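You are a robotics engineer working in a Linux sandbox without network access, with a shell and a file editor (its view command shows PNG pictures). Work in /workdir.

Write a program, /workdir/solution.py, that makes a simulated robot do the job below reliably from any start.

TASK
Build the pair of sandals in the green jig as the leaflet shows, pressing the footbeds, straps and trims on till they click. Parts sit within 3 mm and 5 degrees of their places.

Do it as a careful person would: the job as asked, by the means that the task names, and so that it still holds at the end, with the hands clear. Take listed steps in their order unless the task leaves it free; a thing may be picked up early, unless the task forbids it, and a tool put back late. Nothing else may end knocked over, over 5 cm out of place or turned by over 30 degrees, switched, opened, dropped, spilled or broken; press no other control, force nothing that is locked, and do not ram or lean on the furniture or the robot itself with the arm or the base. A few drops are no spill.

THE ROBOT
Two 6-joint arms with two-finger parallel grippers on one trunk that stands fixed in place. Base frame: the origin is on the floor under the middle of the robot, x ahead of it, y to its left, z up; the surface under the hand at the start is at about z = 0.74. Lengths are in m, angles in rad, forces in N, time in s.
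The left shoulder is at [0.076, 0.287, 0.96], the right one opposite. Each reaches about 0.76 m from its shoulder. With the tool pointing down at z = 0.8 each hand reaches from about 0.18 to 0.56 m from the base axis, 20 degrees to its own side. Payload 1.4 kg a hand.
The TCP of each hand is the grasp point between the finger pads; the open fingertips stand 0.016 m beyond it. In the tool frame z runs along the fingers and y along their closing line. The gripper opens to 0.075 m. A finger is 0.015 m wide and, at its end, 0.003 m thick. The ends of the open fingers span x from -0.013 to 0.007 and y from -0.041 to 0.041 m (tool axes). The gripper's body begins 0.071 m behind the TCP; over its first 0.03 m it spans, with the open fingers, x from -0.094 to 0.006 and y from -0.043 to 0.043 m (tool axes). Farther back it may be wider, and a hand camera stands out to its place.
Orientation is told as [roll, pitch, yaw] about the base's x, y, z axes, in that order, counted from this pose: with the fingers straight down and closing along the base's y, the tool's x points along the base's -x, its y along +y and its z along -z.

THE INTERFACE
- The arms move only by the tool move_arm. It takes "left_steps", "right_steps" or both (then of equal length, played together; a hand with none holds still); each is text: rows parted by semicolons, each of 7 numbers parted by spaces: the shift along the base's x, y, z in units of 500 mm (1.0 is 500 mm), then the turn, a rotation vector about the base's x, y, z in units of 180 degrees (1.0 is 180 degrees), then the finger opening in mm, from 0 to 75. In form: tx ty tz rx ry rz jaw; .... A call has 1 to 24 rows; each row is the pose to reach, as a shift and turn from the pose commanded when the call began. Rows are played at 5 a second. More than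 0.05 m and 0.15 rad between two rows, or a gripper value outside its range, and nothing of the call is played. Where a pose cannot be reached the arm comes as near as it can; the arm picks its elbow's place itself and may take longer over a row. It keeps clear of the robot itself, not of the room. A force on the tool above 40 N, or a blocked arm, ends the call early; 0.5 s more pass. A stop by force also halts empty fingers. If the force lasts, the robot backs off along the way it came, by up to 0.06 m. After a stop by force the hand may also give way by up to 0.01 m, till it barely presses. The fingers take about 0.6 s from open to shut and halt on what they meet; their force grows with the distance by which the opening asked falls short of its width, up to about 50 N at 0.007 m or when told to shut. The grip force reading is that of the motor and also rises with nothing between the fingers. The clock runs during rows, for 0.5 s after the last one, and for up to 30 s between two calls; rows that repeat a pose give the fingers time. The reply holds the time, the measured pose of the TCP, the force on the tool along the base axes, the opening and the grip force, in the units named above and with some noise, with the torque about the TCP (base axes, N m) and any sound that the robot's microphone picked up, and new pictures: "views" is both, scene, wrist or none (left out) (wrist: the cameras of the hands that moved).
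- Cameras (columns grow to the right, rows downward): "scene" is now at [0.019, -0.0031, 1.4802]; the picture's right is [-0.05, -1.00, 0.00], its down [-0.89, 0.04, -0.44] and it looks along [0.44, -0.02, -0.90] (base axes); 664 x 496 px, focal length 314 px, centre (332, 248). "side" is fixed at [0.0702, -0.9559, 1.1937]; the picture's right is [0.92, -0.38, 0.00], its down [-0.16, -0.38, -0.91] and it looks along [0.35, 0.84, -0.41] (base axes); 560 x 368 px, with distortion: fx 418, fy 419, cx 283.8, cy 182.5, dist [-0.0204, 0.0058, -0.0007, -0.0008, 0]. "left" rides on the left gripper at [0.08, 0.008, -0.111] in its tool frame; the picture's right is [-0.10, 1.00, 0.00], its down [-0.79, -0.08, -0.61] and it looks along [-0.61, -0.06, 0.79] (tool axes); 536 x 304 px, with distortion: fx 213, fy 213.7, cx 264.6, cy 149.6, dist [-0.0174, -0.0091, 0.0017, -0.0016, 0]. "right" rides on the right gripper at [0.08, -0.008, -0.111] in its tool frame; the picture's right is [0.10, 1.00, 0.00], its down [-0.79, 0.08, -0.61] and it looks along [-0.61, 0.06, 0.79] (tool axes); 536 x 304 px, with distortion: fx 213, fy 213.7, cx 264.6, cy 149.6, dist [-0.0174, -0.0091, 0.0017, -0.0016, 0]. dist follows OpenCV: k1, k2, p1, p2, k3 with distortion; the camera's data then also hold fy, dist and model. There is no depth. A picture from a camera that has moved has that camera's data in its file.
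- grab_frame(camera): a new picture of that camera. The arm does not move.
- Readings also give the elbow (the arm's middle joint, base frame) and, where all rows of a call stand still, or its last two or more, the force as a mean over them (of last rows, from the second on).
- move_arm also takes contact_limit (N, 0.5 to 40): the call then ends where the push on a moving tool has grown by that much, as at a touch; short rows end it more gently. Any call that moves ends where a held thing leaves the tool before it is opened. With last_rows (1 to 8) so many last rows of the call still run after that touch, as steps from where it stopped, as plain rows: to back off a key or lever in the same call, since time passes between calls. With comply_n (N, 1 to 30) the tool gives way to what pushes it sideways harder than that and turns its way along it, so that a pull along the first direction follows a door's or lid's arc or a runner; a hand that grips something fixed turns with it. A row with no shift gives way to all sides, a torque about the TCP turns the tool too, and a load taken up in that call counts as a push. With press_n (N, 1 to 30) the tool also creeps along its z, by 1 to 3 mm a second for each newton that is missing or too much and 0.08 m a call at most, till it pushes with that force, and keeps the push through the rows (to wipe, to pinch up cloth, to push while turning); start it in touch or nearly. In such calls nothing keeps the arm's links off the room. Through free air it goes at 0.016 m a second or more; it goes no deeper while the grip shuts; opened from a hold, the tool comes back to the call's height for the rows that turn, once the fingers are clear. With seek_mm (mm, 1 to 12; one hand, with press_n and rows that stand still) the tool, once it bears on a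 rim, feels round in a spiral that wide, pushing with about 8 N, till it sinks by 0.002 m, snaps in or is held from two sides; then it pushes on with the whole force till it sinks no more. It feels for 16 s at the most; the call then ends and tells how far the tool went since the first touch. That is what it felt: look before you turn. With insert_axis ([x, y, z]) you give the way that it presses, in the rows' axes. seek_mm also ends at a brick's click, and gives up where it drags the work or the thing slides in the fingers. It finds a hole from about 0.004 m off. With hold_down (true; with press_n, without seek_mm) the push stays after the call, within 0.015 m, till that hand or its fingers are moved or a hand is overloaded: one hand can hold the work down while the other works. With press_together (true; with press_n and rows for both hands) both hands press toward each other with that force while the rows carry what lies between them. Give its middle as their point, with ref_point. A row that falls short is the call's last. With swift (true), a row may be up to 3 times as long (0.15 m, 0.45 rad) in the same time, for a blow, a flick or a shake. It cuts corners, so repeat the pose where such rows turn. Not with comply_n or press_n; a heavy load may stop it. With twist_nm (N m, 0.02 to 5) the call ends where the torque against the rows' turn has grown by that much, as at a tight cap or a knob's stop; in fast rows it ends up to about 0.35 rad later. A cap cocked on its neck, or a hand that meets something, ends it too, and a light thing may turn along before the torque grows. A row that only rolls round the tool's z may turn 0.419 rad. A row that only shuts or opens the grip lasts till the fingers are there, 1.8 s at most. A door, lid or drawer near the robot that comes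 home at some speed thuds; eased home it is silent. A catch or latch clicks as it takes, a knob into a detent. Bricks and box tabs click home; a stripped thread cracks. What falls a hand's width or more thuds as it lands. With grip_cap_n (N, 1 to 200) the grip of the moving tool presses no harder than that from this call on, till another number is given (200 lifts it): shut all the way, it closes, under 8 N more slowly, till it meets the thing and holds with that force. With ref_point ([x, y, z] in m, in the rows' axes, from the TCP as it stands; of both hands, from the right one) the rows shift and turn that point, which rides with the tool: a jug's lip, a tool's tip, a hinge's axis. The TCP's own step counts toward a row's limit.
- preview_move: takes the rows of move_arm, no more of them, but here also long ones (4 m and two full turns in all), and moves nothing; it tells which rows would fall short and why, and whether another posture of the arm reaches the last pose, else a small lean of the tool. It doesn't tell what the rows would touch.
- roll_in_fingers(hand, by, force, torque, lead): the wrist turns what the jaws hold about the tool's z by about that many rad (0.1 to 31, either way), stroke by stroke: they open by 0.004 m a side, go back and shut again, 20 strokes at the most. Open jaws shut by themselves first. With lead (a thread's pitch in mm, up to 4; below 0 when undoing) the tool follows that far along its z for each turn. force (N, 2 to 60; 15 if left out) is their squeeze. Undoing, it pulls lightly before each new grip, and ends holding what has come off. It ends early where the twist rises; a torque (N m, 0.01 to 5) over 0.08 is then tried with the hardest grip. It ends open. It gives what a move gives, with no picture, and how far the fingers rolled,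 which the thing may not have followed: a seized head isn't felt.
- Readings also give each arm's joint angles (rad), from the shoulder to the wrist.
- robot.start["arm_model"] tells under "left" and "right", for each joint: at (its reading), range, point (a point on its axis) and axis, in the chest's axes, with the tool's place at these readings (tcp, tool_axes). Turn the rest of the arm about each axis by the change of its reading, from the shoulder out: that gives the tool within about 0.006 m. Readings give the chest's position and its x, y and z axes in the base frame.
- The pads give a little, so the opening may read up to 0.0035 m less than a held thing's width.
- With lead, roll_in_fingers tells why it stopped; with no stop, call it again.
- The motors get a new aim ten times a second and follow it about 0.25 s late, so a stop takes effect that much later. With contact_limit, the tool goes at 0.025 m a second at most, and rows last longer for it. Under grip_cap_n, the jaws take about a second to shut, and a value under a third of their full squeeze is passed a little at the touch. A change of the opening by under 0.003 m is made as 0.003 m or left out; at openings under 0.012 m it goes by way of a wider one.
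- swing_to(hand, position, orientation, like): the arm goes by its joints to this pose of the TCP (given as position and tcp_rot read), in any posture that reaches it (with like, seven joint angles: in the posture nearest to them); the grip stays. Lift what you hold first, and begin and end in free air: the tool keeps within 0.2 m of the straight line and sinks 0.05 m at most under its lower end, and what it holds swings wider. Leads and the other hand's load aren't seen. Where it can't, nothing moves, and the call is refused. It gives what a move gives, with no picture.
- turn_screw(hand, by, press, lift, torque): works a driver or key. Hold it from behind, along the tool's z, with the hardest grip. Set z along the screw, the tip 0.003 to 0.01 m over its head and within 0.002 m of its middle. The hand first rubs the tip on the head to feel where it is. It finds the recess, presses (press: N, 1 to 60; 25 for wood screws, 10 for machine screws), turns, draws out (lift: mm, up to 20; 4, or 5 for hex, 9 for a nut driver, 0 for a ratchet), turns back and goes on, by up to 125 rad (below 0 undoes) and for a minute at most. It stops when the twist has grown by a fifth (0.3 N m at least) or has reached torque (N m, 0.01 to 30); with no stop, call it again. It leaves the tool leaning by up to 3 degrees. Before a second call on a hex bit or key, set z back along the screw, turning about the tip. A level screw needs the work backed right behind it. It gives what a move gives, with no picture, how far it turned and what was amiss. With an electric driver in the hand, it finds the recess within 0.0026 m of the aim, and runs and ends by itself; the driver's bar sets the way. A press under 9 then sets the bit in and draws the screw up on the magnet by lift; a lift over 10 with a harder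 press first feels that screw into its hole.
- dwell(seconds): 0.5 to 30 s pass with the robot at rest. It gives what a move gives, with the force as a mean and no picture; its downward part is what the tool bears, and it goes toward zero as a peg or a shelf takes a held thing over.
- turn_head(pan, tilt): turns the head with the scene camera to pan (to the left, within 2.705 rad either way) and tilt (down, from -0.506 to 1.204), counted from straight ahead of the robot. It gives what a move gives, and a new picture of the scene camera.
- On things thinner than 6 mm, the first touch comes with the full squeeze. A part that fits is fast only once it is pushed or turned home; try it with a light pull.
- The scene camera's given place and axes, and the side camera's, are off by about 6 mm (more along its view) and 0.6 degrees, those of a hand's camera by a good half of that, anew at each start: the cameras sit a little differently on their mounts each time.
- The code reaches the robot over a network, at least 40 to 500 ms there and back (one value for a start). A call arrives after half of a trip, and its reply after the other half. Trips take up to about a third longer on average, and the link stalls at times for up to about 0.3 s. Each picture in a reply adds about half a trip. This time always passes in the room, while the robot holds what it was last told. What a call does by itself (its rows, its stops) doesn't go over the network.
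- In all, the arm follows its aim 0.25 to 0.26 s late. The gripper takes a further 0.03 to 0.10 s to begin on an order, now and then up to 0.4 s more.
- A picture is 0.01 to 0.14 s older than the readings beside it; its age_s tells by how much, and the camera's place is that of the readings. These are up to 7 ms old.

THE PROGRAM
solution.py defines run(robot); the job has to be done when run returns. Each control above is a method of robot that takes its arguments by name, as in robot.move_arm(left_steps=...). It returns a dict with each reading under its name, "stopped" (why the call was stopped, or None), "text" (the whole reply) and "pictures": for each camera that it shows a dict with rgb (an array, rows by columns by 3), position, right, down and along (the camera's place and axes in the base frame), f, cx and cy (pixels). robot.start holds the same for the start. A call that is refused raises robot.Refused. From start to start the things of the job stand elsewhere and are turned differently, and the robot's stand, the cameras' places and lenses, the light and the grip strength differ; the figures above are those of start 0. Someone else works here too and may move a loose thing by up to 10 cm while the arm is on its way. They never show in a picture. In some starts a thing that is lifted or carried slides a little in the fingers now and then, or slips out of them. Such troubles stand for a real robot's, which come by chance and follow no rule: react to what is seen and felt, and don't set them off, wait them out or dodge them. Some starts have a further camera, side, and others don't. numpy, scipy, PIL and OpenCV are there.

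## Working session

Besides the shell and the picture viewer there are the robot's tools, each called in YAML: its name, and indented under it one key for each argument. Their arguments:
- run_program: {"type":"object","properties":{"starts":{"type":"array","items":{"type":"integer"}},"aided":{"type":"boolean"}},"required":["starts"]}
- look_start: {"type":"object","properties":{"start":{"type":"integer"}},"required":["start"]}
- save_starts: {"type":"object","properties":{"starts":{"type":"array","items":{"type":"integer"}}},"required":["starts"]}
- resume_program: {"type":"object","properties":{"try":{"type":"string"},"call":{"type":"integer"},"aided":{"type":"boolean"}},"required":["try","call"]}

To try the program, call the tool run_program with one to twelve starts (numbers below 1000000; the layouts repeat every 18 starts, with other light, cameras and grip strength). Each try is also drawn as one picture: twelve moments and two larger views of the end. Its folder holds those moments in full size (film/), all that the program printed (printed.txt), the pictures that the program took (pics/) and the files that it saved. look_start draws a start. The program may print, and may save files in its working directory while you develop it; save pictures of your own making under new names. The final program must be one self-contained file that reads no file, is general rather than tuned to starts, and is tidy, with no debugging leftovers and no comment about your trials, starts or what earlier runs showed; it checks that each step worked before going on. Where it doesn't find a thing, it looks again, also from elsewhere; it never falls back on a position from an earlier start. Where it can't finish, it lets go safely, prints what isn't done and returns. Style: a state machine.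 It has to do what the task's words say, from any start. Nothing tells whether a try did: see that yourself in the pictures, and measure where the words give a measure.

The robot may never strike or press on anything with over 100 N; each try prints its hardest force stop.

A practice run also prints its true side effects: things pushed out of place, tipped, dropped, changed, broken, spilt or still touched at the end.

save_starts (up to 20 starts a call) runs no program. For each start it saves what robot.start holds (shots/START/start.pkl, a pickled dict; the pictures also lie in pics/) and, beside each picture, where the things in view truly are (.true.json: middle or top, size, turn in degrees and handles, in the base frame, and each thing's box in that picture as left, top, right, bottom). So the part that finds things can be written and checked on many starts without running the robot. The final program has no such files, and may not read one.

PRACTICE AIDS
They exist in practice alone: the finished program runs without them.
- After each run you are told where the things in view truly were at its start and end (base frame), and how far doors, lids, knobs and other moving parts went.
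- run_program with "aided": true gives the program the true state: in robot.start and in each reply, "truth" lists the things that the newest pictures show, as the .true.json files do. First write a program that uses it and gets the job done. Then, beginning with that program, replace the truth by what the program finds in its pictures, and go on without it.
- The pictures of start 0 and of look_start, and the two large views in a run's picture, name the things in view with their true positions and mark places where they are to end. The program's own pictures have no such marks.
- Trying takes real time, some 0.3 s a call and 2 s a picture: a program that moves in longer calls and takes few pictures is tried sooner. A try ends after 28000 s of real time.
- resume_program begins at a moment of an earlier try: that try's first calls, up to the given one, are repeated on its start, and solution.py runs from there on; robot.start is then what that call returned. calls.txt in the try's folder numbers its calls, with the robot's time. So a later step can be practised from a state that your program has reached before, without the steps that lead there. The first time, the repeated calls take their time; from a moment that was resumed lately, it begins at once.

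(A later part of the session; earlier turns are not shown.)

```bash
cd /workdir && cat src/h_space.py src/i_plan.py
```

```text
# ---------------------------------------------------------------- free space

# The robot keeps these balls of its hands (x, y, z, radius) out of the box around its stand.
GUARDS = np.array([(88, 10, -129, 22), (88, -10, -129, 22), (-32, 0, -65, 77), (-75, 26, -76, 49), (-81, -43, -74, 32),
                   (-26, 6, -168, 55)]) * MM
STAND = np.array([(-0.3, -0.421, 0.821), (0.153, 0.421, 0.86)])
PARKED = {side: shift(0.12, 0.6 * side, 1.0) @ turn(z=1.3 * side) @ DOWNWARD for side in SIDES}


def row_of(start, end, radius, count):
    return np.c_[np.linspace(start, end, count), np.full(count, radius)]


def hand_balls(opening):
    """The hand as balls (x, y, z, radius) in the tool's frame, for one or many openings."""
    finger = np.vstack([row_of((-3.4, 1.5, 14.3), (4.2, 1.5, 14.3), 1.5, 3), row_of((-8, 2, 8), (3.7, 2, 8), 2, 3),
                        row_of((-13, 2.6, 2), (3, 2.6, 2), 2.6, 3), row_of((-19, 3.2, -6), (3, 3.2, -6), 3, 3),
                        row_of((-27, 5, -15), (2, 5, -15), 4, 4), row_of((-34, 7.5, -26), (0, 7.5, -26), 6, 4),
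                        row_of((-44, 10, -40), (-2, 10, -40), 8, 4), row_of((-83, 12, -60), (-4, 12, -58), 10, 6)])
    rest = np.vstack([*(row_of((-76, y, -86), (-12, y, -86), 22, 3) for y in (-26, 0, 26)),
                      row_of((-44, 0, -120), (-44, 0, -210), 38, 3), row_of((5, 0, -123), (55, 0, -123), 14, 3),
                      (87, 0, -121, 25)])
    balls = np.vstack([finger, finger * (1, -1, 1, 1), rest]) * MM
    travel = np.outer(np.repeat((0.5, -0.5, 0), (len(finger), len(finger), len(rest))), (0, 1, 0, 0))
    return balls + np.multiply.outer(opening, travel)


def carry(poses, balls):
    """Balls moved by each of many poses."""
    centres = balls[..., :3] @ np.swapaxes(poses[..., :3, :3], -1, -2) + poses[..., None, :3, 3]
    return np.concatenate([centres, np.broadcast_to(balls[..., 3:], (*centres.shape[:-1], 1))], -1)


def link_balls(side, joints):
    """The upper arm, the forearm and the wrist's motors as balls."""
    _, places, axes = chain(side, joints)
    centres = np.concatenate([np.linspace(places[..., 0, :], places[..., 2, :], 5, axis=-2),
                              np.linspace(places[..., 2, :], places[..., 3, :], 5, axis=-2)[..., 1:, :],
                              places[..., 4:5, :] + 0.045 * axes[..., 4:5, :]], -2)
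    return np.concatenate([centres, np.full((*centres.shape[:-1], 1), 0.045)], -1)


def gaps(first, second):
    """The least gap between two sets of balls; either may hold many sets."""
    a, b = first[..., :3], second[..., :3]
    squares = (a * a).sum(-1)[..., None] + (b * b).sum(-1)[..., None, :] - 2 * a @ np.swapaxes(b, -1, -2)
    return (np.sqrt(np.maximum(squares, 0)) - first[..., 3:] - second[..., None, :, 3]).min((-1, -2))


def stand_gap(balls, rim=0.0):
    beyond = np.maximum(STAND[0] - balls[..., :3], balls[..., :3] - STAND[1] - (0, 0, rim))
    return (norm(np.maximum(beyond, 0)) - balls[..., 3]).min(-1)


@functools.cache
def skin(shape, pitch):
    """Points all over a shape, about `pitch` apart, as balls of no size."""
    random, corners = np.random.default_rng(0), shape.points[shape.faces]
    areas = norm(np.cross(corners[:, 1] - corners[:, 0], corners[:, 2] - corners[:, 0]))
    faces = random.choice(len(areas), int(4 * areas.sum() / pitch ** 2) + 100, p=areas / areas.sum())
    points = np.vstack([shape.points, np.einsum("nk,nkc->nc", random.dirichlet((1, 1, 1), len(faces)), corners[faces])])
    return np.pad(points[np.unique(np.floor(points / pitch), axis=0, return_index=True)[1]], ((0, 0), (0, 1)))


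class Terrain:
    """The height of all that stands on the bench, widened by several margins."""

    PITCH, CORNER, SIZE = 2.5 * MM, np.array([0.0, -0.9]), (360, 720)
    MARGINS = np.array([1, 2, 3, 4, 6, 8, 11, 15, 20, 26, 33])

    def __init__(self, ground, bodies):
        heights = ground.copy()
        for shape, placement in bodies:
            corners = apply(placement, shape.points)[shape.faces]
            cells = np.rint((corners[..., :2] - self.CORNER) / self.PITCH * 16).astype(np.int32)[..., ::-1].copy()
            tops = corners[..., 2].max(1)
            layer = np.zeros_like(heights)
            for face in np.argsort(tops):
                cv2.fillConvexPoly(layer, cells[face], tops[face], cv2.LINE_8, 4)
            heights = np.maximum(heights, layer)
        levels = []
        for step in range(1, self.MARGINS[-1] + 1):
            heights = cv2.dilate(heights, cv2.getStructuringElement(cv2.MORPH_CROSS if step % 2 else 0, (3, 3)))
            if step in self.MARGINS:
                levels.append(heights)
        self.levels = np.array(levels)

    @classmethod
    def cells(cls, points):
        index = np.rint((points[..., :2] - cls.CORNER) / cls.PITCH).astype(int)
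        return tuple(np.moveaxis(np.clip(index, 0, np.subtract(cls.SIZE, 1)), -1, 0))

    @classmethod
    def grid(cls):
        cells = np.stack(np.indices(cls.SIZE), -1) * cls.PITCH + cls.CORNER
        return np.dstack([cells, np.full(cls.SIZE, TABLE)])

    def clearance(self, balls, beside, below):
        """How far each set of balls may sink before one comes within these margins of something."""
        wanted = (balls[..., 3] + beside) / self.PITCH - 0.5
        level = np.minimum(np.searchsorted(self.MARGINS, wanted), len(self.MARGINS) - 1)
        return (balls[..., 2] - balls[..., 3] - below - self.levels[(level, *self.cells(balls))]).min(-1)


class Bench:
    """Where the bench is bare, and how tall the strange things on it may be, from the head's picture."""

    LEAN = 15 * DEG

    def __init__(self, picture):
        self.picture = picture
        colours = logarithm(blur(picture.rgb, 1.5) + 8)
        grid = Terrain.grid()
        pixels = np.clip(np.rint(picture.project(grid)), 0, picture.size - 1).astype(int)
        middle = colours[pixels[120:280, 160:560, 1], pixels[120:280, 160:560, 0]].reshape(-1, 3)
        self.colour = np.median(middle, 0)
        change = colours - self.colour
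        bare = (norm(change[..., 1:]) < 0.25) & (abs(change[..., 0] + 0.1) < 0.4)
        bare = ndimage.binary_opening(bare, iterations=3)
        labels = ndimage.label(bare)[0]
        self.strange = (labels != np.bincount(labels[bare]).argmax()).astype(np.uint8)
        outline = cv2.convexHull(np.argwhere(self.strange[pixels[..., 1], pixels[..., 0]] == 0)[:, ::-1].astype(np.int32))
        self.area = cv2.fillConvexPoly(np.zeros(Terrain.SIZE, np.uint8), outline, 1)
        self.inner = cv2.erode(self.area, np.ones((13, 13), np.uint8))
        self.heights = None

    def explain(self, shape, placement):
        """Takes a known thing out of the strange ones."""
        hull = cv2.convexHull(np.rint(self.picture.project(apply(placement, shape.points))).astype(np.int32))
        cv2.fillConvexPoly(self.strange, hull, 0)
        cv2.polylines(self.strange, [hull], True, 0, 15)
        self.heights = None

    @property
    def ground(self):
        """A strange thing is taken to be as tall as its outline allows, and to lean back like a leaflet."""
        if self.heights is None:
            strange = ndimage.binary_opening(self.strange, iterations=3)
            self.heights = np.full(Terrain.SIZE, TABLE, np.float32)
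            cells = np.nonzero(self.inner)
            points = Terrain.grid()[cells]
            for height in TABLE + np.arange(1, 27) * 0.01:
                u, v = np.clip(np.rint(self.picture.project(points)), 0, self.picture.size - 1).astype(int).T
                cells, points = tuple(index[strange[v, u]] for index in cells), points[strange[v, u]]
                self.heights[cells] = points[:, 2] = height
            slope = (Terrain.grid()[..., 0] / np.tan(self.LEAN)).astype(np.float32)
            self.heights = np.minimum.accumulate(self.heights - slope) + slope
        return self.heights


def find_jig(picture):
    """The jig's pose from the green in the head's picture, or None."""
    grid = Terrain.grid()[80:300:2, 240:480:2] + (0, 0, PLATE * MM)
    red, green, blue = np.moveaxis(picture.sample(picture.project(grid)), -1, 0)
    greenish = ((green > 1.02 * red) & (green > 0.95 * blue) & (green > 50)).astype(np.float32)
    column, row = cv2.minMaxLoc(cv2.blur(greenish, (54, 50), borderType=cv2.BORDER_CONSTANT))[3]
    found = hunt(picture, [(JIG, np.eye(4))], shift(*grid[row, column]), spread((10, 10, 0.01), (0.01, 0.01, 3)), 0.7)
    return shift(*found.pose[:2, 3], TABLE + PLATE * MM) @ turn(z=heading(found.pose)) if found.support > 0.5 else None


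# ---------------------------------------------------------------- grasps and routes

class Grasp(NamedTuple):
    """A tool pose in a part's frame, and what speaks against it in general and for fitting the part."""
    tool: np.ndarray
    width: float
    opening: float
    cost: float = 0.0
    fitting_cost: float = 0.0

    @property
    def loosened(self):
        return min(self.opening, self.width + 0.014)


def from_above(x, y, tip_height, yaw, tilt):
    """A tool pose with the pads over a point (mm) and the fingertips' lowest edge at a height."""
    tool = turn(z=yaw) @ turn(y=-tilt) @ DOWNWARD @ shift(z=-12.5 * MM)
    lowest = apply(tool, [(x * MM, 0, FINGER[0, 0] * MM) for x in FINGER[0, 3:]])[:, 2].min()
    return shift(x * MM, y * MM, tip_height * MM - lowest) @ tool


TILTS = np.radians([-22, -10, 0, 10, 20, 29, 37, 44])


def peg_grasps():
    """The rubber outsole is taken by its front peg, so that it keeps its shape."""
    for yaw, tilt in itertools.product(np.radians(range(0, 360, 20)), TILTS):
        yield Grasp(from_above(*PEGS[0], 14, yaw, tilt), 7.6 * MM, 28 * MM)


def sole_grasps(kind, side):
    for (x, y, yaw, cost), end, tilt, opening in itertools.product(
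            ((-24, 4, 3, 0), (-63, 1.8, 4, 1.5)), (0, 180), TILTS, (75, 66)):
        tool = from_above(x, side * y, 6 if kind == "cork" else 1, (side * yaw + end) * DEG, tilt)
        yield Grasp(tool, 56 * MM, opening * MM, cost + (75 - opening) / 9)


def strap_grasps(kind):
    """Across both legs, of which only those from above can fit the strap, and pinches on the arch's wall."""
    _, band, _, wide, shoulder, crown = STRAPS[kind]
    width = (2 * wide + WALL) * MM
    for tilt in range(-135, 136, 9):
        if -30 < tilt < 50:
            yield Grasp(from_above(0, 0, max(shoulder - 7, 12.5), 0, tilt * DEG), width, WIDEST)
        else:
            tool = shift(z=max(shoulder, 19) * MM) @ turn(y=-tilt * DEG) @ DOWNWARD @ shift(2 * MM, 0, -9 * MM)
            yield Grasp(tool, width, WIDEST, 0, np.inf)
    for angle, end, tilt in itertools.product(np.radians([45, 90, 135]), (0, np.pi), (-15, 0, 15, 30, 42)):
        y = np.cos(angle) * (wide - 7.6) + np.sign(np.round(np.cos(angle), 3)) * 7.6
        z = shoulder + np.sin(angle) * (crown - shoulder)
        normal = np.arctan2(np.sin(angle) * (wide - 7.6), np.cos(angle) * (crown - shoulder))
        tool = turn(y=-np.pi / 2) @ from_above(z, y, band / 2 - 8, normal + end, tilt * DEG)
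        yield Grasp(tool, WALL * MM, 17 * MM, 0.6 * abs(np.cos(angle)), np.inf)


def trim_grasps(kind):
    sides = {"flower": [(30, 26, 0)], "dome": [(0, 15.6, 0)],
             "buckle": [(0, 33.6, 0), (90, 28.6, 0), (36, 38.2, 2), (-36, 38.2, 2)]}[kind]
    for (yaw, width, cost), tilt in itertools.product(sides, (-45 * DEG, -38 * DEG, -30 * DEG, *TILTS)):
        yield Grasp(from_above(0, 0, 2, yaw * DEG, tilt), width * MM, (width + 16) * MM, cost)


@functools.cache
def grasps_of(kind, side):
    grasps = (peg_grasps() if kind == "outsole" else sole_grasps(kind, side) if kind in SOLE_HEIGHTS
              else strap_grasps(kind) if kind in STRAPS else trim_grasps(kind))
    body = skin(shape_of(kind, side), 2.5 * MM)
    return [grasp._replace(tool=symmetry @ grasp.tool) for grasp in grasps
            if gaps(carry(grasp.tool, hand_balls(grasp.opening)), body) > 1.5 * MM for symmetry in symmetries(kind)]


def touches_of(kind, side):
    """The nearly shut fingertips on the middle of a part's top; on a strap they straddle its post."""
    top = shape_of(kind, side).points[:, 2].max() / MM - (POST if kind in STRAPS else 0)
    return [Grasp(from_above(0, 0, top, yaw, tilt), 0, (9 if kind in STRAPS else 5) * MM)
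            for yaw, tilt in itertools.product(np.radians(range(0, 360, 20)), (*TILTS, 50 * DEG))]


def ramp(value, good, bad):
    """0 up to a good value, 1 at a bad one, and without bound beyond it."""
    share = np.maximum((value - good) / (bad - good), 0)
    return np.where(share > 1, np.inf, share ** 2)


class Space:
    """Rates hand poses by how well an arm reaches them and how freely the hand stands there."""

    HOVER = 0.05
    DEPTHS = FINGER[0, 0] * MM - hand_balls(0)[:, 2]

    def __init__(self, arms, terrain, taboos=()):
        self.arms, self.terrain, self.taboos = arms, terrain, taboos

    def takings(self, placements, grasps):
        """The cost of each hand's each grasp, for one or many poses of a part."""
        tools, _, openings, costs, _ = map(np.array, zip(*grasps))
        return costs + [self.cost(self.arms[side], placements[..., None, :, :] @ tools, openings) for side in SIDES]

    def cost(self, arm, tools, openings, steepest=52 * DEG, airborne=False, spare=0.0):
        """A hand comes to a pose from above, or along its fingers if the pose is airborne."""
        shape = tools.shape[:-2]
        tools, openings = tools.reshape(-1, 4, 4), np.broadcast_to(openings, shape).ravel()
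        costs = 1.5 * ramp(np.arccos(np.clip(-tools[:, 2, 2], -1, 1)), 0, steepest)
        for back, weight in ((0, 2), (self.HOVER, 1)):
            left = np.isfinite(costs)
            poses = tools[left] @ shift(z=-back) if airborne else shift(z=back) @ tools[left]
            joints = arm.rough_joints(poses)
            extra = weight * ramp(leeway(joints), 0.15, 0.02)
            extra += ramp(-arm.side * joints[:, 0], *(0.7, 0.95) if airborne else (1.1, 1.45))
            readings = chain(arm.side, joints[np.isfinite(extra)])[0]
            extra[np.isfinite(extra)] += 2 * ramp(stand_gap(carry(readings, GUARDS)), 0.022 + spare, 0.002 + spare)
            costs[left] += extra
        left = np.flatnonzero(np.isfinite(costs))
        for chosen in np.array_split(left, len(left) // 5000 + 1):
            balls, margin = carry(tools[chosen], hand_balls(openings[chosen])), 0.05 * self.DEPTHS + spare
            tight = self.terrain.clearance(balls, margin + 2 * MM, margin - 1 * MM)
            margin = margin + 0.07 * self.DEPTHS
            loose = self.terrain.clearance(balls, margin + 6 * MM, margin - 2 * MM)
            costs[chosen] += np.where(tight < 0, np.inf, np.clip(-loose / (6 * MM), 0, 1.5))
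        for side, tool in self.taboos:
            near = (norm(tools[:, :3, 3] - tool[:3, 3]) < 0.015) & (norm((tools - tool)[:, :3, :3]).max(1) < 0.12)
            costs += 2.0 * near * (side == arm.side)
        return costs.reshape(shape)


class Pick(NamedTuple):
    """How to get at a part; with a slide, it is only dragged that far along x and y."""
    arm: Arm
    grasp: Grasp
    slide: complex = 0


class Step(NamedTuple):
    """What to do next with a held part: fit it, rest it on the bench, or pass it to the other hand's grasp."""
    action: str
    pose: np.ndarray
    grasp: Grasp = None


class Planner:
    """The cheapest way of a part to its place, by value iteration over holds, rests and handovers."""

    REST, PASS = 6.0, 7.0

    def __init__(self, space, bench, part, goal, grasps):
        self.arms, self.space, self.bench, self.part, self.grasps = space.arms, space, bench, part, grasps
        self.tools, _, self.openings, self.costs, fitting_costs = map(np.array, zip(*grasps))
        self.goals = goal @ symmetries(part.kind)
        self.fits = {side: self.fitting(arm) + fitting_costs for side, arm in self.arms.items()}
        self.values = {side: fits.min(0) for side, fits in self.fits.items()}
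        self.choices = {side: [self.fits[side]] for side in SIDES}

    def fitting(self, arm):
        """Also counts how far the soft wrist would give under the push."""
        tools = self.goals[:, None] @ self.tools
        costs = self.space.cost(arm, tools, [grasp.loosened for grasp in self.grasps], 55 * DEG)
        _, places, axes = chain(arm.side, arm.rough_joints(tools))
        levers = norm(np.cross(axes[..., 3:, :], tools[..., None, :3, 3] - places[..., 3:, :])[..., 2])
        return costs + (levers / (0.2 if self.part.kind in ("outsole", "cork") else 0.09)) ** 2

    def cheapest(self, totals, grasps):
        hand, grasp = np.unravel_index(totals.argmin(), totals.shape)
        return Pick(self.arms[SIDES[hand]], grasps[grasp]) if np.isfinite(totals.min()) else None

    def best_pick(self):
        """The first hand and grasp of the best way from where the part lies; None where there is no way."""
        takings = self.space.takings(self.part.pose, self.grasps)
        if (takings + [self.values[side] for side in SIDES]).min() > self.REST:
            self.add_detours()
        return self.cheapest(takings + [self.values[side] for side in SIDES], self.grasps)

    def early_pick(self, present):
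        """The same for a part that is taken in the present space, and only moved to a better spot."""
        takings = present.takings(self.part.pose, self.grasps)
        if np.isfinite(takings).any():
            self.add_detours()
            takings += [self.choices[side][1].min(0, initial=np.inf) for side in SIDES]
        return self.cheapest(takings, self.grasps)

    def best_push(self):
        return self.cheapest(np.array([self.fits[side][0] for side in SIDES]), self.grasps)

    def best_drag(self):
        """A hand, its touch and a slide along the bench after which the part can be taken."""
        self.add_detours()
        start, touches = self.part.pose, touches_of(self.part.kind, self.part.side)
        slides = np.array([shift(*end) for length in (0.06, 0.1) for end in circle(length, corners=16)])
        ends = slides @ start
        onward = (self.space.takings(ends, self.grasps) + [self.values[side][None] for side in SIDES]).min((0, 2))
        for share in (0.3, 0.6, 1):
            onward[~self.bare(start + share * (ends - start), 4 * MM)] = np.inf
        totals = self.space.takings(start, touches)[:, None] + self.space.takings(ends, touches) + 2 * onward[:, None]
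        best = totals.min((0, 2)).argmin()
        pick = self.cheapest(totals[:, best], touches)
        return pick and pick._replace(slide=complex(*slides[best, :2, 3]))

    def next_step(self, side, only_rest=False):
        """What to do with the part that this hand holds in the last of the grasps; None where there is no way."""
        if only_rest or self.values[side][-1] > self.REST:
            self.add_detours()
        options = [choice[:, -1] for choice in self.choices[side]]
        action = 1 if only_rest else np.argmin([option.min(initial=np.inf) for option in options])
        if not np.isfinite(options[action]).any():
            return None
        place = options[action].argmin()
        if action < 2:
            return Step("rest", self.spots[place]) if action else Step("fit", self.goals[place])
        taker = (self.in_air[-side][place] + self.costs + self.values[-side] + self.pairs[-1]).argmin()
        return Step("pass", self.air[place], self.grasps[taker])

    def last_resort(self, arm, placement):
        """A tool pose that has the held part, tilted as it is, just over a bare spot."""
        balls = np.vstack([self.footprints(placement), carry(placement @ self.tools[-1], hand_balls(self.openings[-1]))])
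        way = shift(*-placement[:2, 3], 3 * MM - (balls[:, 2] - balls[:, 3]).min()) @ placement
        tools = self.free_spots([way], 0.025) @ self.tools[-1]
        costs = self.space.cost(arm, tools, self.openings[-1], 120 * DEG) + 3 * norm(tools[:, :3, 3] - arm.tool[:3, 3])
        return tools[costs.argmin()] if np.isfinite(costs).any() else None

    def add_detours(self):
        if len(self.choices[1]) > 1:
            return
        self.spots, self.air = self.free_spots([stance for stance, _ in stances(self.part.kind)]), self.meeting_poses()
        resting = {side: self.space.cost(arm, self.spots[:, None] @ self.tools, self.openings)
                   for side, arm in self.arms.items()}
        self.in_air = {side: self.space.cost(arm, self.air[:, None] @ self.tools, self.openings, 95 * DEG, True, 0.02)
                       for side, arm in self.arms.items()}
        self.pairs = self.pair_costs()
        crowding = 1.5 * (self.space.terrain.clearance(self.footprints(self.spots), 0.02, -3 * MM) < 0)
        for _ in range(3):
            onward = np.min([(resting[side] + self.costs + self.values[side]).min(1) for side in SIDES], 0) + crowding
            for side in SIDES:
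                taking = self.in_air[-side] + self.costs + self.values[-side]
                passed = np.full(taking.shape, np.inf)
                for taker in np.flatnonzero(np.isfinite(taking).any(0)):
                    rows = np.isfinite(taking[:, taker])
                    passed[rows] = np.minimum(passed[rows], taking[rows, taker, None] + self.pairs[:, taker])
                self.choices[side] = [self.fits[side], self.REST + resting[side] + onward[:, None],
                                      self.PASS + self.in_air[side] + passed]
            self.values = {side: np.vstack(self.choices[side]).min(0) for side in SIDES}

    def footprints(self, placements):
        return carry(placements, skin(self.part.shape, 14 * MM))

    def bare(self, placements, margin):
        """Whether the part would lie on the bench there, clear of all else."""
        balls = self.footprints(placements)
        return (self.space.terrain.clearance(balls, margin, -3 * MM) > 0) & self.bench.inner[Terrain.cells(balls)].all(1)

    def free_spots(self, ways, margin=9 * MM, count=700):
        """Poses in which the part may be set down in one of these ways."""
        random = np.random.default_rng(0)
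        spots = np.tile(np.eye(4), (12000, 1, 1))
        spots[:, :3, :3] = Rotation.from_euler("z", random.uniform(0, 2 * np.pi, len(spots))).as_matrix()
        spots[:, :3, 3] = random.uniform((0.2, -0.55, TABLE), (0.62, 0.55, TABLE), (len(spots), 3))
        spots = spots @ np.array(ways)[random.integers(len(ways), size=len(spots))]
        return spots[self.bare(spots, margin)][:count]

    def meeting_poses(self, count=2500):
        """Poses in the air at which the part may change hands."""
        if self.part.kind not in (*STRAPS, "cork", "footbed"):
            return np.zeros((0, 4, 4))
        random = np.random.default_rng(0)
        poses = np.tile(np.eye(4), (count, 1, 1))
        poses[:, :3, :3] = Rotation.random(count, rng=random).as_matrix()
        poses[:, :3, 3] = random.uniform((0.28, -0.15, 0.84), (0.48, 0.15, 0.96), (count, 3))
        return poses[self.space.terrain.clearance(self.footprints(poses), 0.02, 0.03) > 0]

    def pair_costs(self):
        """For each giving grasp (rows) and taking grasp, by the gap between the two hands."""
        costs = np.full((len(self.tools),) * 2, np.inf)
        if len(self.air):
            takers = carry(self.tools, hand_balls(self.openings))
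            for row, giver in enumerate(carry(self.tools, hand_balls(self.openings))):
                costs[row] = 3 * ramp(gaps(giver, takers), 0.014, 0.005)
        return costs
```

```bash
cd /workdir && cat src/f_finder.py src/j_world.py x/tap.py
```

```text
# ---------------------------------------------------------------- finding parts on the bench

WHITENING = np.array([[0.3, 0.4, 0.3], [2.5, -2.5, 0], [0, 1.8, -1.8]], np.float32)
SHADOW = (-0.45, -0.48, -0.5, 0)
PASS_MARKS = dict(zip(KINDS, (0.62, 0.6, 0.62, 0.62, 0.58, 0.62, 0.6, 0.5, 0.68)))


def logarithm(colours):
    return np.log(colours).astype(np.float32) @ WHITENING.T


def blur(image, width):
    return cv2.GaussianBlur(image, (0, 0), max(width, 0.1), borderType=cv2.BORDER_REPLICATE)


def flatten(eye, points):
    """The spots of the bench that these points hide from an eye."""
    return eye[:2] + (points - eye)[..., :2] * (eye[2] - TABLE) / np.maximum(eye[2] - points[..., 2:], 0.02)


class Overhead:
    """A square patch of a picture laid flat on the bench, with slow changes of light taken out."""

    HALO = 8 * MM

    def __init__(self, picture, centre, size, pitch):
        self.eye, self.pitch, self.size = picture.pose[:3, 3], pitch, size
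        steps = (np.arange(size) - size // 2) * pitch
        self.corner = np.asarray(centre) + steps[0]
        x, y = np.meshgrid(steps + centre[0], steps + centre[1])
        local = apply(invert(picture.pose), np.stack([x, y, np.full_like(x, TABLE)], -1))
        pixels = picture.pixels(local)
        valid = (picture.sees(pixels) & (local[..., 2] > 0.03)).astype(np.float32)
        middle = size // 2
        grain = pitch / np.sqrt(abs(np.linalg.det([pixels[middle + 1, middle] - pixels[middle, middle],
                                                   pixels[middle, middle + 1] - pixels[middle, middle]])) + 1e-6)
        self.softness = np.hypot(min(0.7 * grain / pitch, 3), 0.7)
        self.seen = valid.mean()
        colours = blur(logarithm(picture.sample(pixels) + 8), 0.7) * valid[..., None]
        slow = blur(colours, self.HALO / pitch) / (blur(valid, self.HALO / pitch)[..., None] + 1e-6)
        detail = (colours - slow) * valid[..., None]
        self.spectra = self.transform(detail, (detail ** 2).sum(-1), valid)

    def transform(self, *layers):
        return fft.rfft2(np.moveaxis(np.dstack(layers), -1, 0), (self.size, self.size))

    def template(self, shape, placement):
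        """How the part would look here, the zone that tells of it, and the corner of both."""
        points = apply(placement, shape.points)
        flat = flatten(self.eye, points)
        margin = 0.5 * self.HALO + 2 * self.pitch
        both = np.vstack([flat, points[:, :2]])
        corner = both.min(0) - margin
        size = np.clip((both.max(0) + margin - corner) / self.pitch + 1, 1, self.size).astype(int)
        canvas = np.zeros((2 * size[1], 2 * size[0], 4), np.float32)
        flat, below = np.split(np.rint((((both - corner) / self.pitch) * 2 + 0.5) * 16).astype(np.int32), 2)
        for triangle in below[shape.faces[shape.normals @ placement[2, :3] > 0.1]]:
            cv2.fillConvexPoly(canvas, triangle, SHADOW, cv2.LINE_8, 4)
        canvas = blur(canvas, 3 * MM / self.pitch)
        facing = ((shape.normals @ placement[:3, :3].T) * (self.eye - points[shape.faces[:, 0]])).sum(1) > 0
        order = np.flatnonzero(facing)[np.argsort(points[shape.faces[facing], 2].mean(1))]
        shades = np.c_[shape.shades(placement, self.eye)[order] - 1, np.ones(len(order))]
        for triangle, shade in zip(flat[shape.faces[order]], shades.tolist()):
            cv2.fillConvexPoly(canvas, triangle, shade, cv2.LINE_8, 4)
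        canvas = cv2.resize(canvas, tuple(size.tolist()), interpolation=cv2.INTER_AREA)
        colours = logarithm(1 + 0.92 * blur(canvas[..., :3], self.softness))
        detail = colours - cv2.GaussianBlur(colours, (0, 0), self.HALO / self.pitch, borderType=cv2.BORDER_CONSTANT)
        zone = np.minimum(blur(canvas[..., 3], 0.25 * margin / self.pitch + 0.5) * 5, 1)
        return detail, zone, corner

    def match(self, shape, placement):
        """Slides the part over the patch: the likeness (1 at best) at each place, and the first place's shift."""
        detail, zone, corner = self.template(shape, placement)
        own = (detail ** 2).sum(-1) * zone
        products = self.spectra * self.transform(detail * zone[..., None], zone, 0.6 * own).conj()
        shared, total = fft.irfft2([products[:3].sum(0), products[3:].sum(0)], (self.size, self.size))
        rows, columns = self.size + 1 - np.array(zone.shape)
        return (2 * shared / (total + 0.4 * own.sum()))[:rows, :columns], self.corner - corner


def stances(kind):
    """The ways in which a part rests on the bench, each with the turn after which it looks the same."""
    if kind in STRAPS:
        lying = shift(z=STRAPS[kind].band / 2 * MM) @ turn(y=np.pi / 2) @ shift(z=-STRAPS[kind].crown / 2 * MM)
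        return [(lying, 2 * np.pi), (np.eye(4), np.pi)]
    return [(np.eye(4), 2 * np.pi / SYMMETRY[kind])]


@dataclass(eq=False)
class Part:
    kind: str
    side: int
    pose: np.ndarray
    score: float = 0.0
    grain: float = 0.0
    support: float = 0.0

    @property
    def identity(self):
        return self.kind, self.side

    @property
    def shape(self):
        return shape_of(self.kind, self.side)

    @property
    def body(self):
        return self.shape, self.pose

    @property
    def points(self):
        return apply(self.pose, self.shape.points)

    @property
    def centre(self):
        return (self.points.min(0) + self.points.max(0)) / 2

    def overlaps(self, other):
        hulls = [cv2.convexHull(part.points[:, :2].astype(np.float32) / MM) for part in (self, other)]
        return cv2.intersectConvexConvex(*hulls)[0] > 0.25 * min(map(cv2.contourArea, hulls))


def candidates(picture, wanted, centre):
    """The likeliest places of each wanted (kind, side) within about 0.1 m of a point on the bench."""
    found, views = [], {}
    for kind, side in wanted:
        shape = shape_of(kind, side)
        radius = norm(shape.points - shape.points.mean(0)).max()
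        size, pitch = (120, 4 * MM) if kind in SOLE_HEIGHTS else (144, 2 * MM)
        view = views[pitch] = views.get(pitch) or Overhead(picture, centre, size, pitch)
        for stance, period in stances(kind) if view.seen > 0.02 else ():
            options = []
            count = int(np.ceil(period * radius / (3.6 * pitch)))
            for yaw in np.arange(count) * period / count:
                placement = shift(*centre, TABLE) @ turn(z=yaw) @ stance
                likeness, first = view.match(shape, placement)
                parallax = 1 - 0.65 * (apply(placement, shape.points)[:, 2].max() - TABLE) / (view.eye[2] - TABLE)
                for _ in range(2):
                    best, place = cv2.minMaxLoc(likeness)[1::2]
                    if best > 0.3:
                        moved = shift(*(first + np.array(place) * pitch) * parallax) @ placement
                        options.append(Part(kind, side, moved, best))
                    cv2.circle(likeness, place, int(min(radius, 0.04) / pitch), 0, -1)
            found += distinct(options)[:3]
    return found


def tiles(picture):
    """Points that divide what a picture shows of the bench into patches, each seen from about one direction."""
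    height = picture.pose[2, 3] - TABLE
    spacing = np.clip(0.3 * height, 0.08, 0.16)
    centres = np.mgrid[0.15:0.63:spacing, -0.72:0.65:spacing].reshape(2, -1).T + spacing / 2
    nearby = level(centres, TABLE)[:, None] + level(circle(0.45 * spacing, corners=6), 0)
    return centres[picture.shows(nearby).any(1) & (norm(centres - picture.pose[:2, 3]) < max(1.35 * height, 0.3))]


def distinct(parts):
    kept = []
    for part in sorted(parts, key=lambda part: -part.score + 40 * part.grain):
        if not any(part.overlaps(other) for other in kept):
            kept.append(part)
    return kept


def examine(picture, part, leeway=1.6):
    """Fits a part's edges, and rates it by these and by its likeness; above 0 is a pass."""
    leeway += 40 * (part.centre[2] - TABLE)
    doubt = upright_spread(part.pose, (leeway, leeway, 0.1), (0.1, 0.1, 4))
    found = fit([picture], [(part.shape, SAME)], part.pose, doubt, count=150)
    better = Part(part.kind, part.side, found.pose, grain=picture.grain(part.centre), support=found.support)
    flat = np.vstack([flatten(picture.pose[:3, 3], better.points), better.points[:, :2]])
    pitch = (2 if part.kind in SOLE_HEIGHTS else 1.25) * MM
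    size = fft.next_fast_len(min(int((np.ptp(flat, axis=0).max() + 0.04) / pitch), 250), True)
    likeness, first = Overhead(picture, (flat.min(0) + flat.max(0)) / 2, size, pitch).match(part.shape, found.pose)
    column, row = np.maximum(np.rint(-first / pitch).astype(int) - 1, 0)
    better.score = (likeness[row:row + 3, column:column + 3].max(initial=0) + found.support) / 2 - PASS_MARKS[part.kind]
    return better


def find_parts(picture, wanted, centres):
    """The parts that a picture shows near these points on the bench."""
    found = [part for centre in centres for part in candidates(picture, wanted, centre)]
    found = [examine(picture, part) for identity in wanted
             for part in distinct([part for part in found if part.identity == identity])[:7]]
    return distinct([part for part in found if picture.shows(part.points).mean() > 0.4
                     and part.score > (0.1 if part.kind in TRIMS and part.grain > 1.8 * MM else 0)])


# ---------------------------------------------------------------- what is known of the bench

STOCK = {(kind, side): 1 for kind in SOLE_HEIGHTS for side in SIDES} | {(kind, 1): 2 for kind in (*STRAPS, *TRIMS)}


@dataclass
class Hold:
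    """A part in a hand, with its pose in the tool's frame."""
    arm: Arm
    shape: Shape
    grasp: Grasp
    relative: np.ndarray

    @property
    def pose(self):
        return self.arm.tool @ self.relative

    @property
    def body(self):
        return self.shape, self.pose


class Workplace:
    """The jig, the parts that lie loose, and those that are built in."""

    def __init__(self, arms, picture, jig):
        self.calibration = Calibration(list(arms.values()), jig)
        self.loose, self.built = [], {side: [] for side in SIDES}
        self.outsoles = {side: shift(y=side * SANDAL_SPACING * MM) for side in SIDES}
        self.map_bench(picture)

    def map_bench(self, picture):
        self.bench = Bench(picture)
        self.bench.explain(JIG, self.jig)

    @property
    def jig(self):
        return self.calibration.jig

    def place_of(self, kind, side):
        return self.jig @ self.outsoles[side] @ seat(kind)

    def sandal(self, side, kinds=None):
        """The parts of a sandal, in the frame of its outsole."""
        return [(shape_of(kind, side), seat(kind)) for kind in kinds or self.built[side]]

    def work(self, frame=SAME, kinds=None, sides=SIDES):
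        """The jig with what is built on it."""
        return [(JIG, frame)] + [(shape, frame @ self.outsoles[side] @ placement)
                                 for side in sides for shape, placement in self.sandal(side, kinds)]

    def terrain(self, without=(), kinds=None):
        loose = [part.body for part in self.loose if part not in without]
        return Terrain(self.bench.ground, self.work(self.jig, kinds) + loose)

    def on_jig(self, part):
        return (abs(apply(invert(self.jig), part.centre)[:2]) < (0.135, 0.125)).all()

    def forget(self, part):
        self.loose = [other for other in self.loose if other is not part]

    def due(self, kind, side):
        """How many such parts are still to be built in."""
        return sum(kind not in self.built[one] for one in ([side] if kind in SOLE_HEIGHTS else SIDES))

    def sides_for(self, part):
        """The sandals that a part may go to; of two like parts, the one more to the left goes to the left."""
        sides = [side for side in ([part.side] if part.kind in SOLE_HEIGHTS else SIDES) if part.kind not in self.built[side]]
        twins = [other for other in self.loose if other.identity == part.identity and other is not part]
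        return [1 if part.centre[1] > twins[0].centre[1] else -1] if twins and len(sides) == 2 else sides

    def missing(self):
        return [identity for identity in STOCK
                if sum(part.identity == identity for part in self.loose) < self.due(*identity)]

    def review(self, picture, part):
        """A known part as a picture shows it: found again, gone (None), or unchanged where it can't tell."""
        eye = picture.pose[:3, 3]
        nearer = [other.body for other in self.loose if norm(other.centre - eye) < norm(part.centre - eye)]
        view = picture.without(nearer if self.on_jig(part) else nearer + self.work(self.jig)[1:])
        shown = view.shows(part.points).mean()
        if shown < 0.4 or view.grain(part.centre) > max(1.1 * part.grain, 1.3 * MM):
            return part
        if self.on_jig(part):
            found = hunt(view, [(part.shape, SAME)], part.pose, spread(2, 3), 0.6, self.work(self.jig), 6)
            return Part(*part.identity, found.pose, 1, view.grain(part.centre)) if found.support > 0.4 else part
        again = examine(view, part, 5)
        if again.score > -0.06 or again.support > 0.7:
            return again
        return part if again.score > -0.15 or again.support > 0.55 or shown < 0.8 else None

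    def observe(self, picture, centres, wanted=None):
        """Checks the known loose parts, looks for others around these points, and returns those that it saw."""
        before, due = self.loose, [identity for identity in STOCK if self.due(*identity)]
        known = list(filter(None, [self.review(picture, part) for part in before]))
        found = [part for part in find_parts(picture, wanted or due, centres) if not self.on_jig(part)]
        unsure = [part for part in known if part in before
                  and any(part.identity == new.identity and part.overlaps(new) and new.grain < 1.3 * part.grain for new in found)]
        merged = distinct([part for part in found + known if part not in unsure])
        self.loose = [part for identity in due
                      for part in [part for part in merged if part.identity == identity][:self.due(*identity)]]
        for part in self.loose:
            self.bench.explain(*part.body)
        return [part for part in self.loose if part not in before]

    def locate(self, arm, picture, others=()):
        """Sets a hand's pose right by how its camera sees the jig; returns whether it did."""
        calibration, arm.local = self.calibration, SAME
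        picture.pose = arm.tool @ arm.mount
        before = arm.fingers + [(shape, arm.tool @ relative) for shape, relative in others]
        if sum(sighting[0] is arm for sighting in calibration.sightings) < 2:
            found = hunt(picture, self.work(), self.jig, calibration.doubt(arm) * 1.5, 0.7, before)
        else:
            found = fit([picture], self.work(), self.jig, calibration.doubt(arm) * 3, before, count=700)
        if found.support < 0.5 or found.length < 100:
            return False
        seen = invert(arm.tool) @ found.pose
        calibration.add(arm, picture, found)
        arm.local = self.jig @ invert(seen) @ invert(arm.tool)
        picture.pose = arm.tool @ arm.mount
        return True

    def find_sandal(self, picture, side, others):
        """Follows the little play that a sandal has between the jig's pins."""
        found = fit([picture], self.sandal(side), self.jig @ self.outsoles[side], spread((1.2, 0.6, 0.01), (0.01, 0.01, 0.4)),
                    self.work(self.jig, sides=[-side]) + others, count=500)
        if found.support > 0.5:
            self.outsoles[side] = invert(self.jig) @ found.pose


class Pilot:
    """Takes the hands through free space."""

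    def __init__(self, rig):
        self.rig, self.terrain, self.hold = rig, Terrain(np.full(Terrain.SIZE, TABLE, np.float32), []), None
        self.random = np.random.default_rng(0)
        self.parked = set()

    def shortfall(self, arm, postures):
        """By how much each posture lacks a wide berth."""
        balls, readings = arm.balls(postures), chain(arm.side, postures)[0]
        lacks = [0.015 - stand_gap(carry(readings, GUARDS))]
        other = self.rig.arms[-arm.side]
        near = other.balls(other.joints)
        if self.hold:
            load = carry(self.hold.relative, skin(self.hold.shape, 20 * MM))
            if self.hold.arm is arm:
                load = carry(arm.base @ chain(arm.side, postures + arm.errors[0])[0], load)
                balls = np.concatenate([balls, load], -2)
                lacks.append(0.015 - stand_gap(load, 0.07))
            else:
                near = np.vstack([near, carry(other.tool, load)])
        if other.side in self.parked:
            near = near[:10]
        return np.maximum(np.max([*lacks, 0.025 - gaps(balls, near), -self.terrain.clearance(balls, 0.014, 0.025)], 0), 0)

    def best_path(self, arm, paths):
        paths = np.array(paths)
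        paths[:, 1:-1] = np.clip(paths[:, 1:-1], np.maximum(LOWEST + 0.05, (-9, -9, STRAIGHT_ELBOW + 0.45, -9, -9, -9)),
                                 HIGHEST - 0.05)
        costs = []
        for path in paths:
            lengths = norm(np.diff(path, axis=0) * (1, 1, 1, 0.5, 0.5, 0.3))
            postures = np.vstack([np.linspace(a, b, int(length / 0.04) + 2) for a, b, length in zip(path, path[1:], lengths)])
            lack = self.shortfall(arm, postures)
            costs.append((lengths.sum() + 100 * lack.max() + 10 * lack.sum(), lack.max() - max(lack[0], lack[-1])))
        best = np.argmin(np.array(costs)[:, 0])
        return paths[best], costs[best][1]

    def travel(self, arm, tool):
        arm.local = SAME
        ends, goal = np.array([arm.tool, tool]), arm.joints_for(tool)
        paths = []
        for rise in (0, 0.03, 0.07, 0.12, 0.18):
            raised = ends.copy()
            raised[:, 2, 3] = np.maximum(ends[:, 2, 3], ends[:, 2, 3].min() + rise)
            first, last = map(arm.joints_for, raised)
            paths.append(np.array([arm.joints, first, (first + last) / 2, last, goal]))
        path, lack = self.best_path(arm, paths)
        for width in (0.4, 0.25, 0.15):
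            if lack > 2 * MM:
                detours = self.random.normal(size=(40, 5, 6)) * width * np.array([0, 0.25, 1, 0.25, 0])[:, None]
                path, lack = self.best_path(arm, [path, *paths, *(path + detours)])
        self.parked.discard(arm.side)
        self.rig.sweep(arm, [arm.aim_for(posture) for posture in path[1:]])
        self.rig.arrive(arm)

    def park(self, arm):
        if arm.side not in self.parked:
            self.travel(arm, PARKED[arm.side])
            self.parked.add(arm.side)

    def outlooks(self, arm, points, spare, count=1500):
        """Free poses of a hand over the bench, and which of the points its camera has close in view from each."""
        low, high = (-1.2, 0.18, 0.86, -1.8, -0.45, -0.35), (1.2, 0.5, 1.05, 1.8, 0.8, 0.35)
        tools = np.array([shift(*LINKS[0, :2] * (1, arm.side)) @ turn(z=azimuth) @ shift(radius, 0, height) @ turn(z=yaw)
                          @ turn(roll, -tilt) @ DOWNWARD
                          for azimuth, radius, height, yaw, tilt, roll in self.random.uniform(low, high, (count, 6))])
        tools = tools[Space(self.rig.arms, self.terrain).cost(arm, tools, WIDEST, spare=spare) < 2.5]
        view, shown = copy.copy(arm.view), []
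        for tool in tools:
            view.pose = tool @ arm.mount
            shown.append(view.shows(points, 12) & (norm(points - view.pose[:3, 3]) < 0.36))
        return tools, np.array(shown).reshape(len(tools), len(points))

# ---- development wrapper: logs every call, traces states, can replay a log
import pickle,time,os,traceback
np.set_printoptions(precision=1,suppress=True,linewidth=200)
class Tap:
    def __init__(s,robot,folder=None,upto=None):
        s.r=robot;s.Refused=getattr(robot,'Refused',ZeroDivisionError);s.folder=folder
        s.old=pickle.load(open(folder+'/log.pkl','rb'))[:None if upto is None else upto+1] if folder else []
        s.log=[];s.start=s.keep('start',{},s.load(0) if folder else robot.start);s.clock=0
    def load(s,k):
        o=dict(s.old[k]['o'])
        o['pictures']={c:dict(p,rgb=cv2.imdecode(p['rgb'],1)) for c,p in o.get('pictures',{}).items()}
        return o
    def keep(s,n,a,o):
        q=dict(o);q['pictures']={c:dict(p,rgb=cv2.imencode('.png',np.asarray(p['rgb']))[1]) for c,p in (o.get('pictures') or {}).items()}
        s.log.append(dict(n=n,a=a,o=q));s.clock=o.get('clock',getattr(s,'clock',0));return o
    def __getattr__(s,n):
        def f(**a):
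            k=len(s.log)
            if k<len(s.old):
                if s.old[k]['n']!=n: raise SystemExit('replay diverges at %d: %s, was %s'%(k,n,s.old[k]['n']))
                return s.keep(n,a,s.load(k))
            if s.r is None: raise SystemExit('log ends')
            return s.keep(n,a,getattr(s.r,n)(**a))
        return f
    def save(s): pickle.dump(s.log,open('log.pkl','wb'))
STATES='survey calibrate search choose approach take inspect rest hand_over align insert press release verify recover finish push drag'.split()
def trace(job,tap,out):
    def say(*a): print('%4d %4.0fs'%(len(tap.log)-1,tap.clock),*a,file=out,flush=True)
    job.say=say
    def wrap(name,f):
        def g():
            t=time.process_time()
            try: return f()
            except Trouble as e: say('!!',name,e);raise
            finally:
                x=''
                if name in('survey','calibrate','search') and job.place: x='missing '+' '.join(k for k,s in job.place.missing())
                if name=='choose' and job.pick: x=('EARLY ' if job.early else '')+'%s side %d arm %d at %s tilt %.0f'%(job.part.kind,job.side,job.arm.side,job.part.centre*1000,np.degrees(np.arccos(np.clip(-(job.part.pose@job.pick.grasp.tool)[2,2],-1,1))))
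                if name=='inspect' and job.hold and job.step: x='%s w=%.1f'%(job.step.action,job.hold.arm.opening*1000)
                if name=='verify': x='%s'%(misfit(job.part.kind,job.goal,job.part.pose)*1000)
                if name in('insert','press','push'): x='snaps %d'%(job.rig.snaps-job.snaps)
                say(name,x,'cpu %.0f'%(time.process_time()-t))
        return g
    for name in STATES:
        if hasattr(job,name): setattr(job,name,wrap(name,getattr(job,name)))
    def spy(obj,name,fmt):
        f=getattr(obj,name)
        def g(*a,**k):
            r=f(*a,**k);say('   ',name,fmt(r,*a));return r
        setattr(obj,name,g)
    spy(job,'measure',lambda r:r*1000)
    spy(job.rig,'bear_down',lambda r,arm,T,F,*a:'%s snaps %d %s f %s'%(F,job.snapped,offset(T,arm.tool)*1000,arm.force))
    spy(job,'lower',lambda r,arm,T:offset(T,arm.tool)*1000)
    global fit
    plain=fit
    def seen(pictures,bodies,frame,doubt,*a,**k):
        r=plain(pictures,bodies,frame,doubt,*a,**k);import sys;who=sys._getframe(1).f_code.co_name
        if who=='hunt': who='' if sys._getframe(1).f_lineno<hunt.__code__.co_firstlineno+10 else sys._getframe(2).f_code.co_name
        if who not in('','examine'):
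            say('    fit',who,'%.2f %d'%(r.support,r.length),to_vector(invert(frame)@r.pose)*1000)
            if HOOK: HOOK(len(tap.log)-1,who,pictures[0],bodies,r,a[0] if a else ())
        return r
    fit=seen
HOOK=None;REPLAY=(None,None);STOP=None
def run(robot):
    tap=Tap(robot,*REPLAY);job=Assembly(tap);trace(job,tap,open('trace.txt','w'))
    if STOP:
        choose=job.choose;job.choose=lambda:job.finish if STOP(job) else choose()
    try: job.run()
    finally: tap.save()
```

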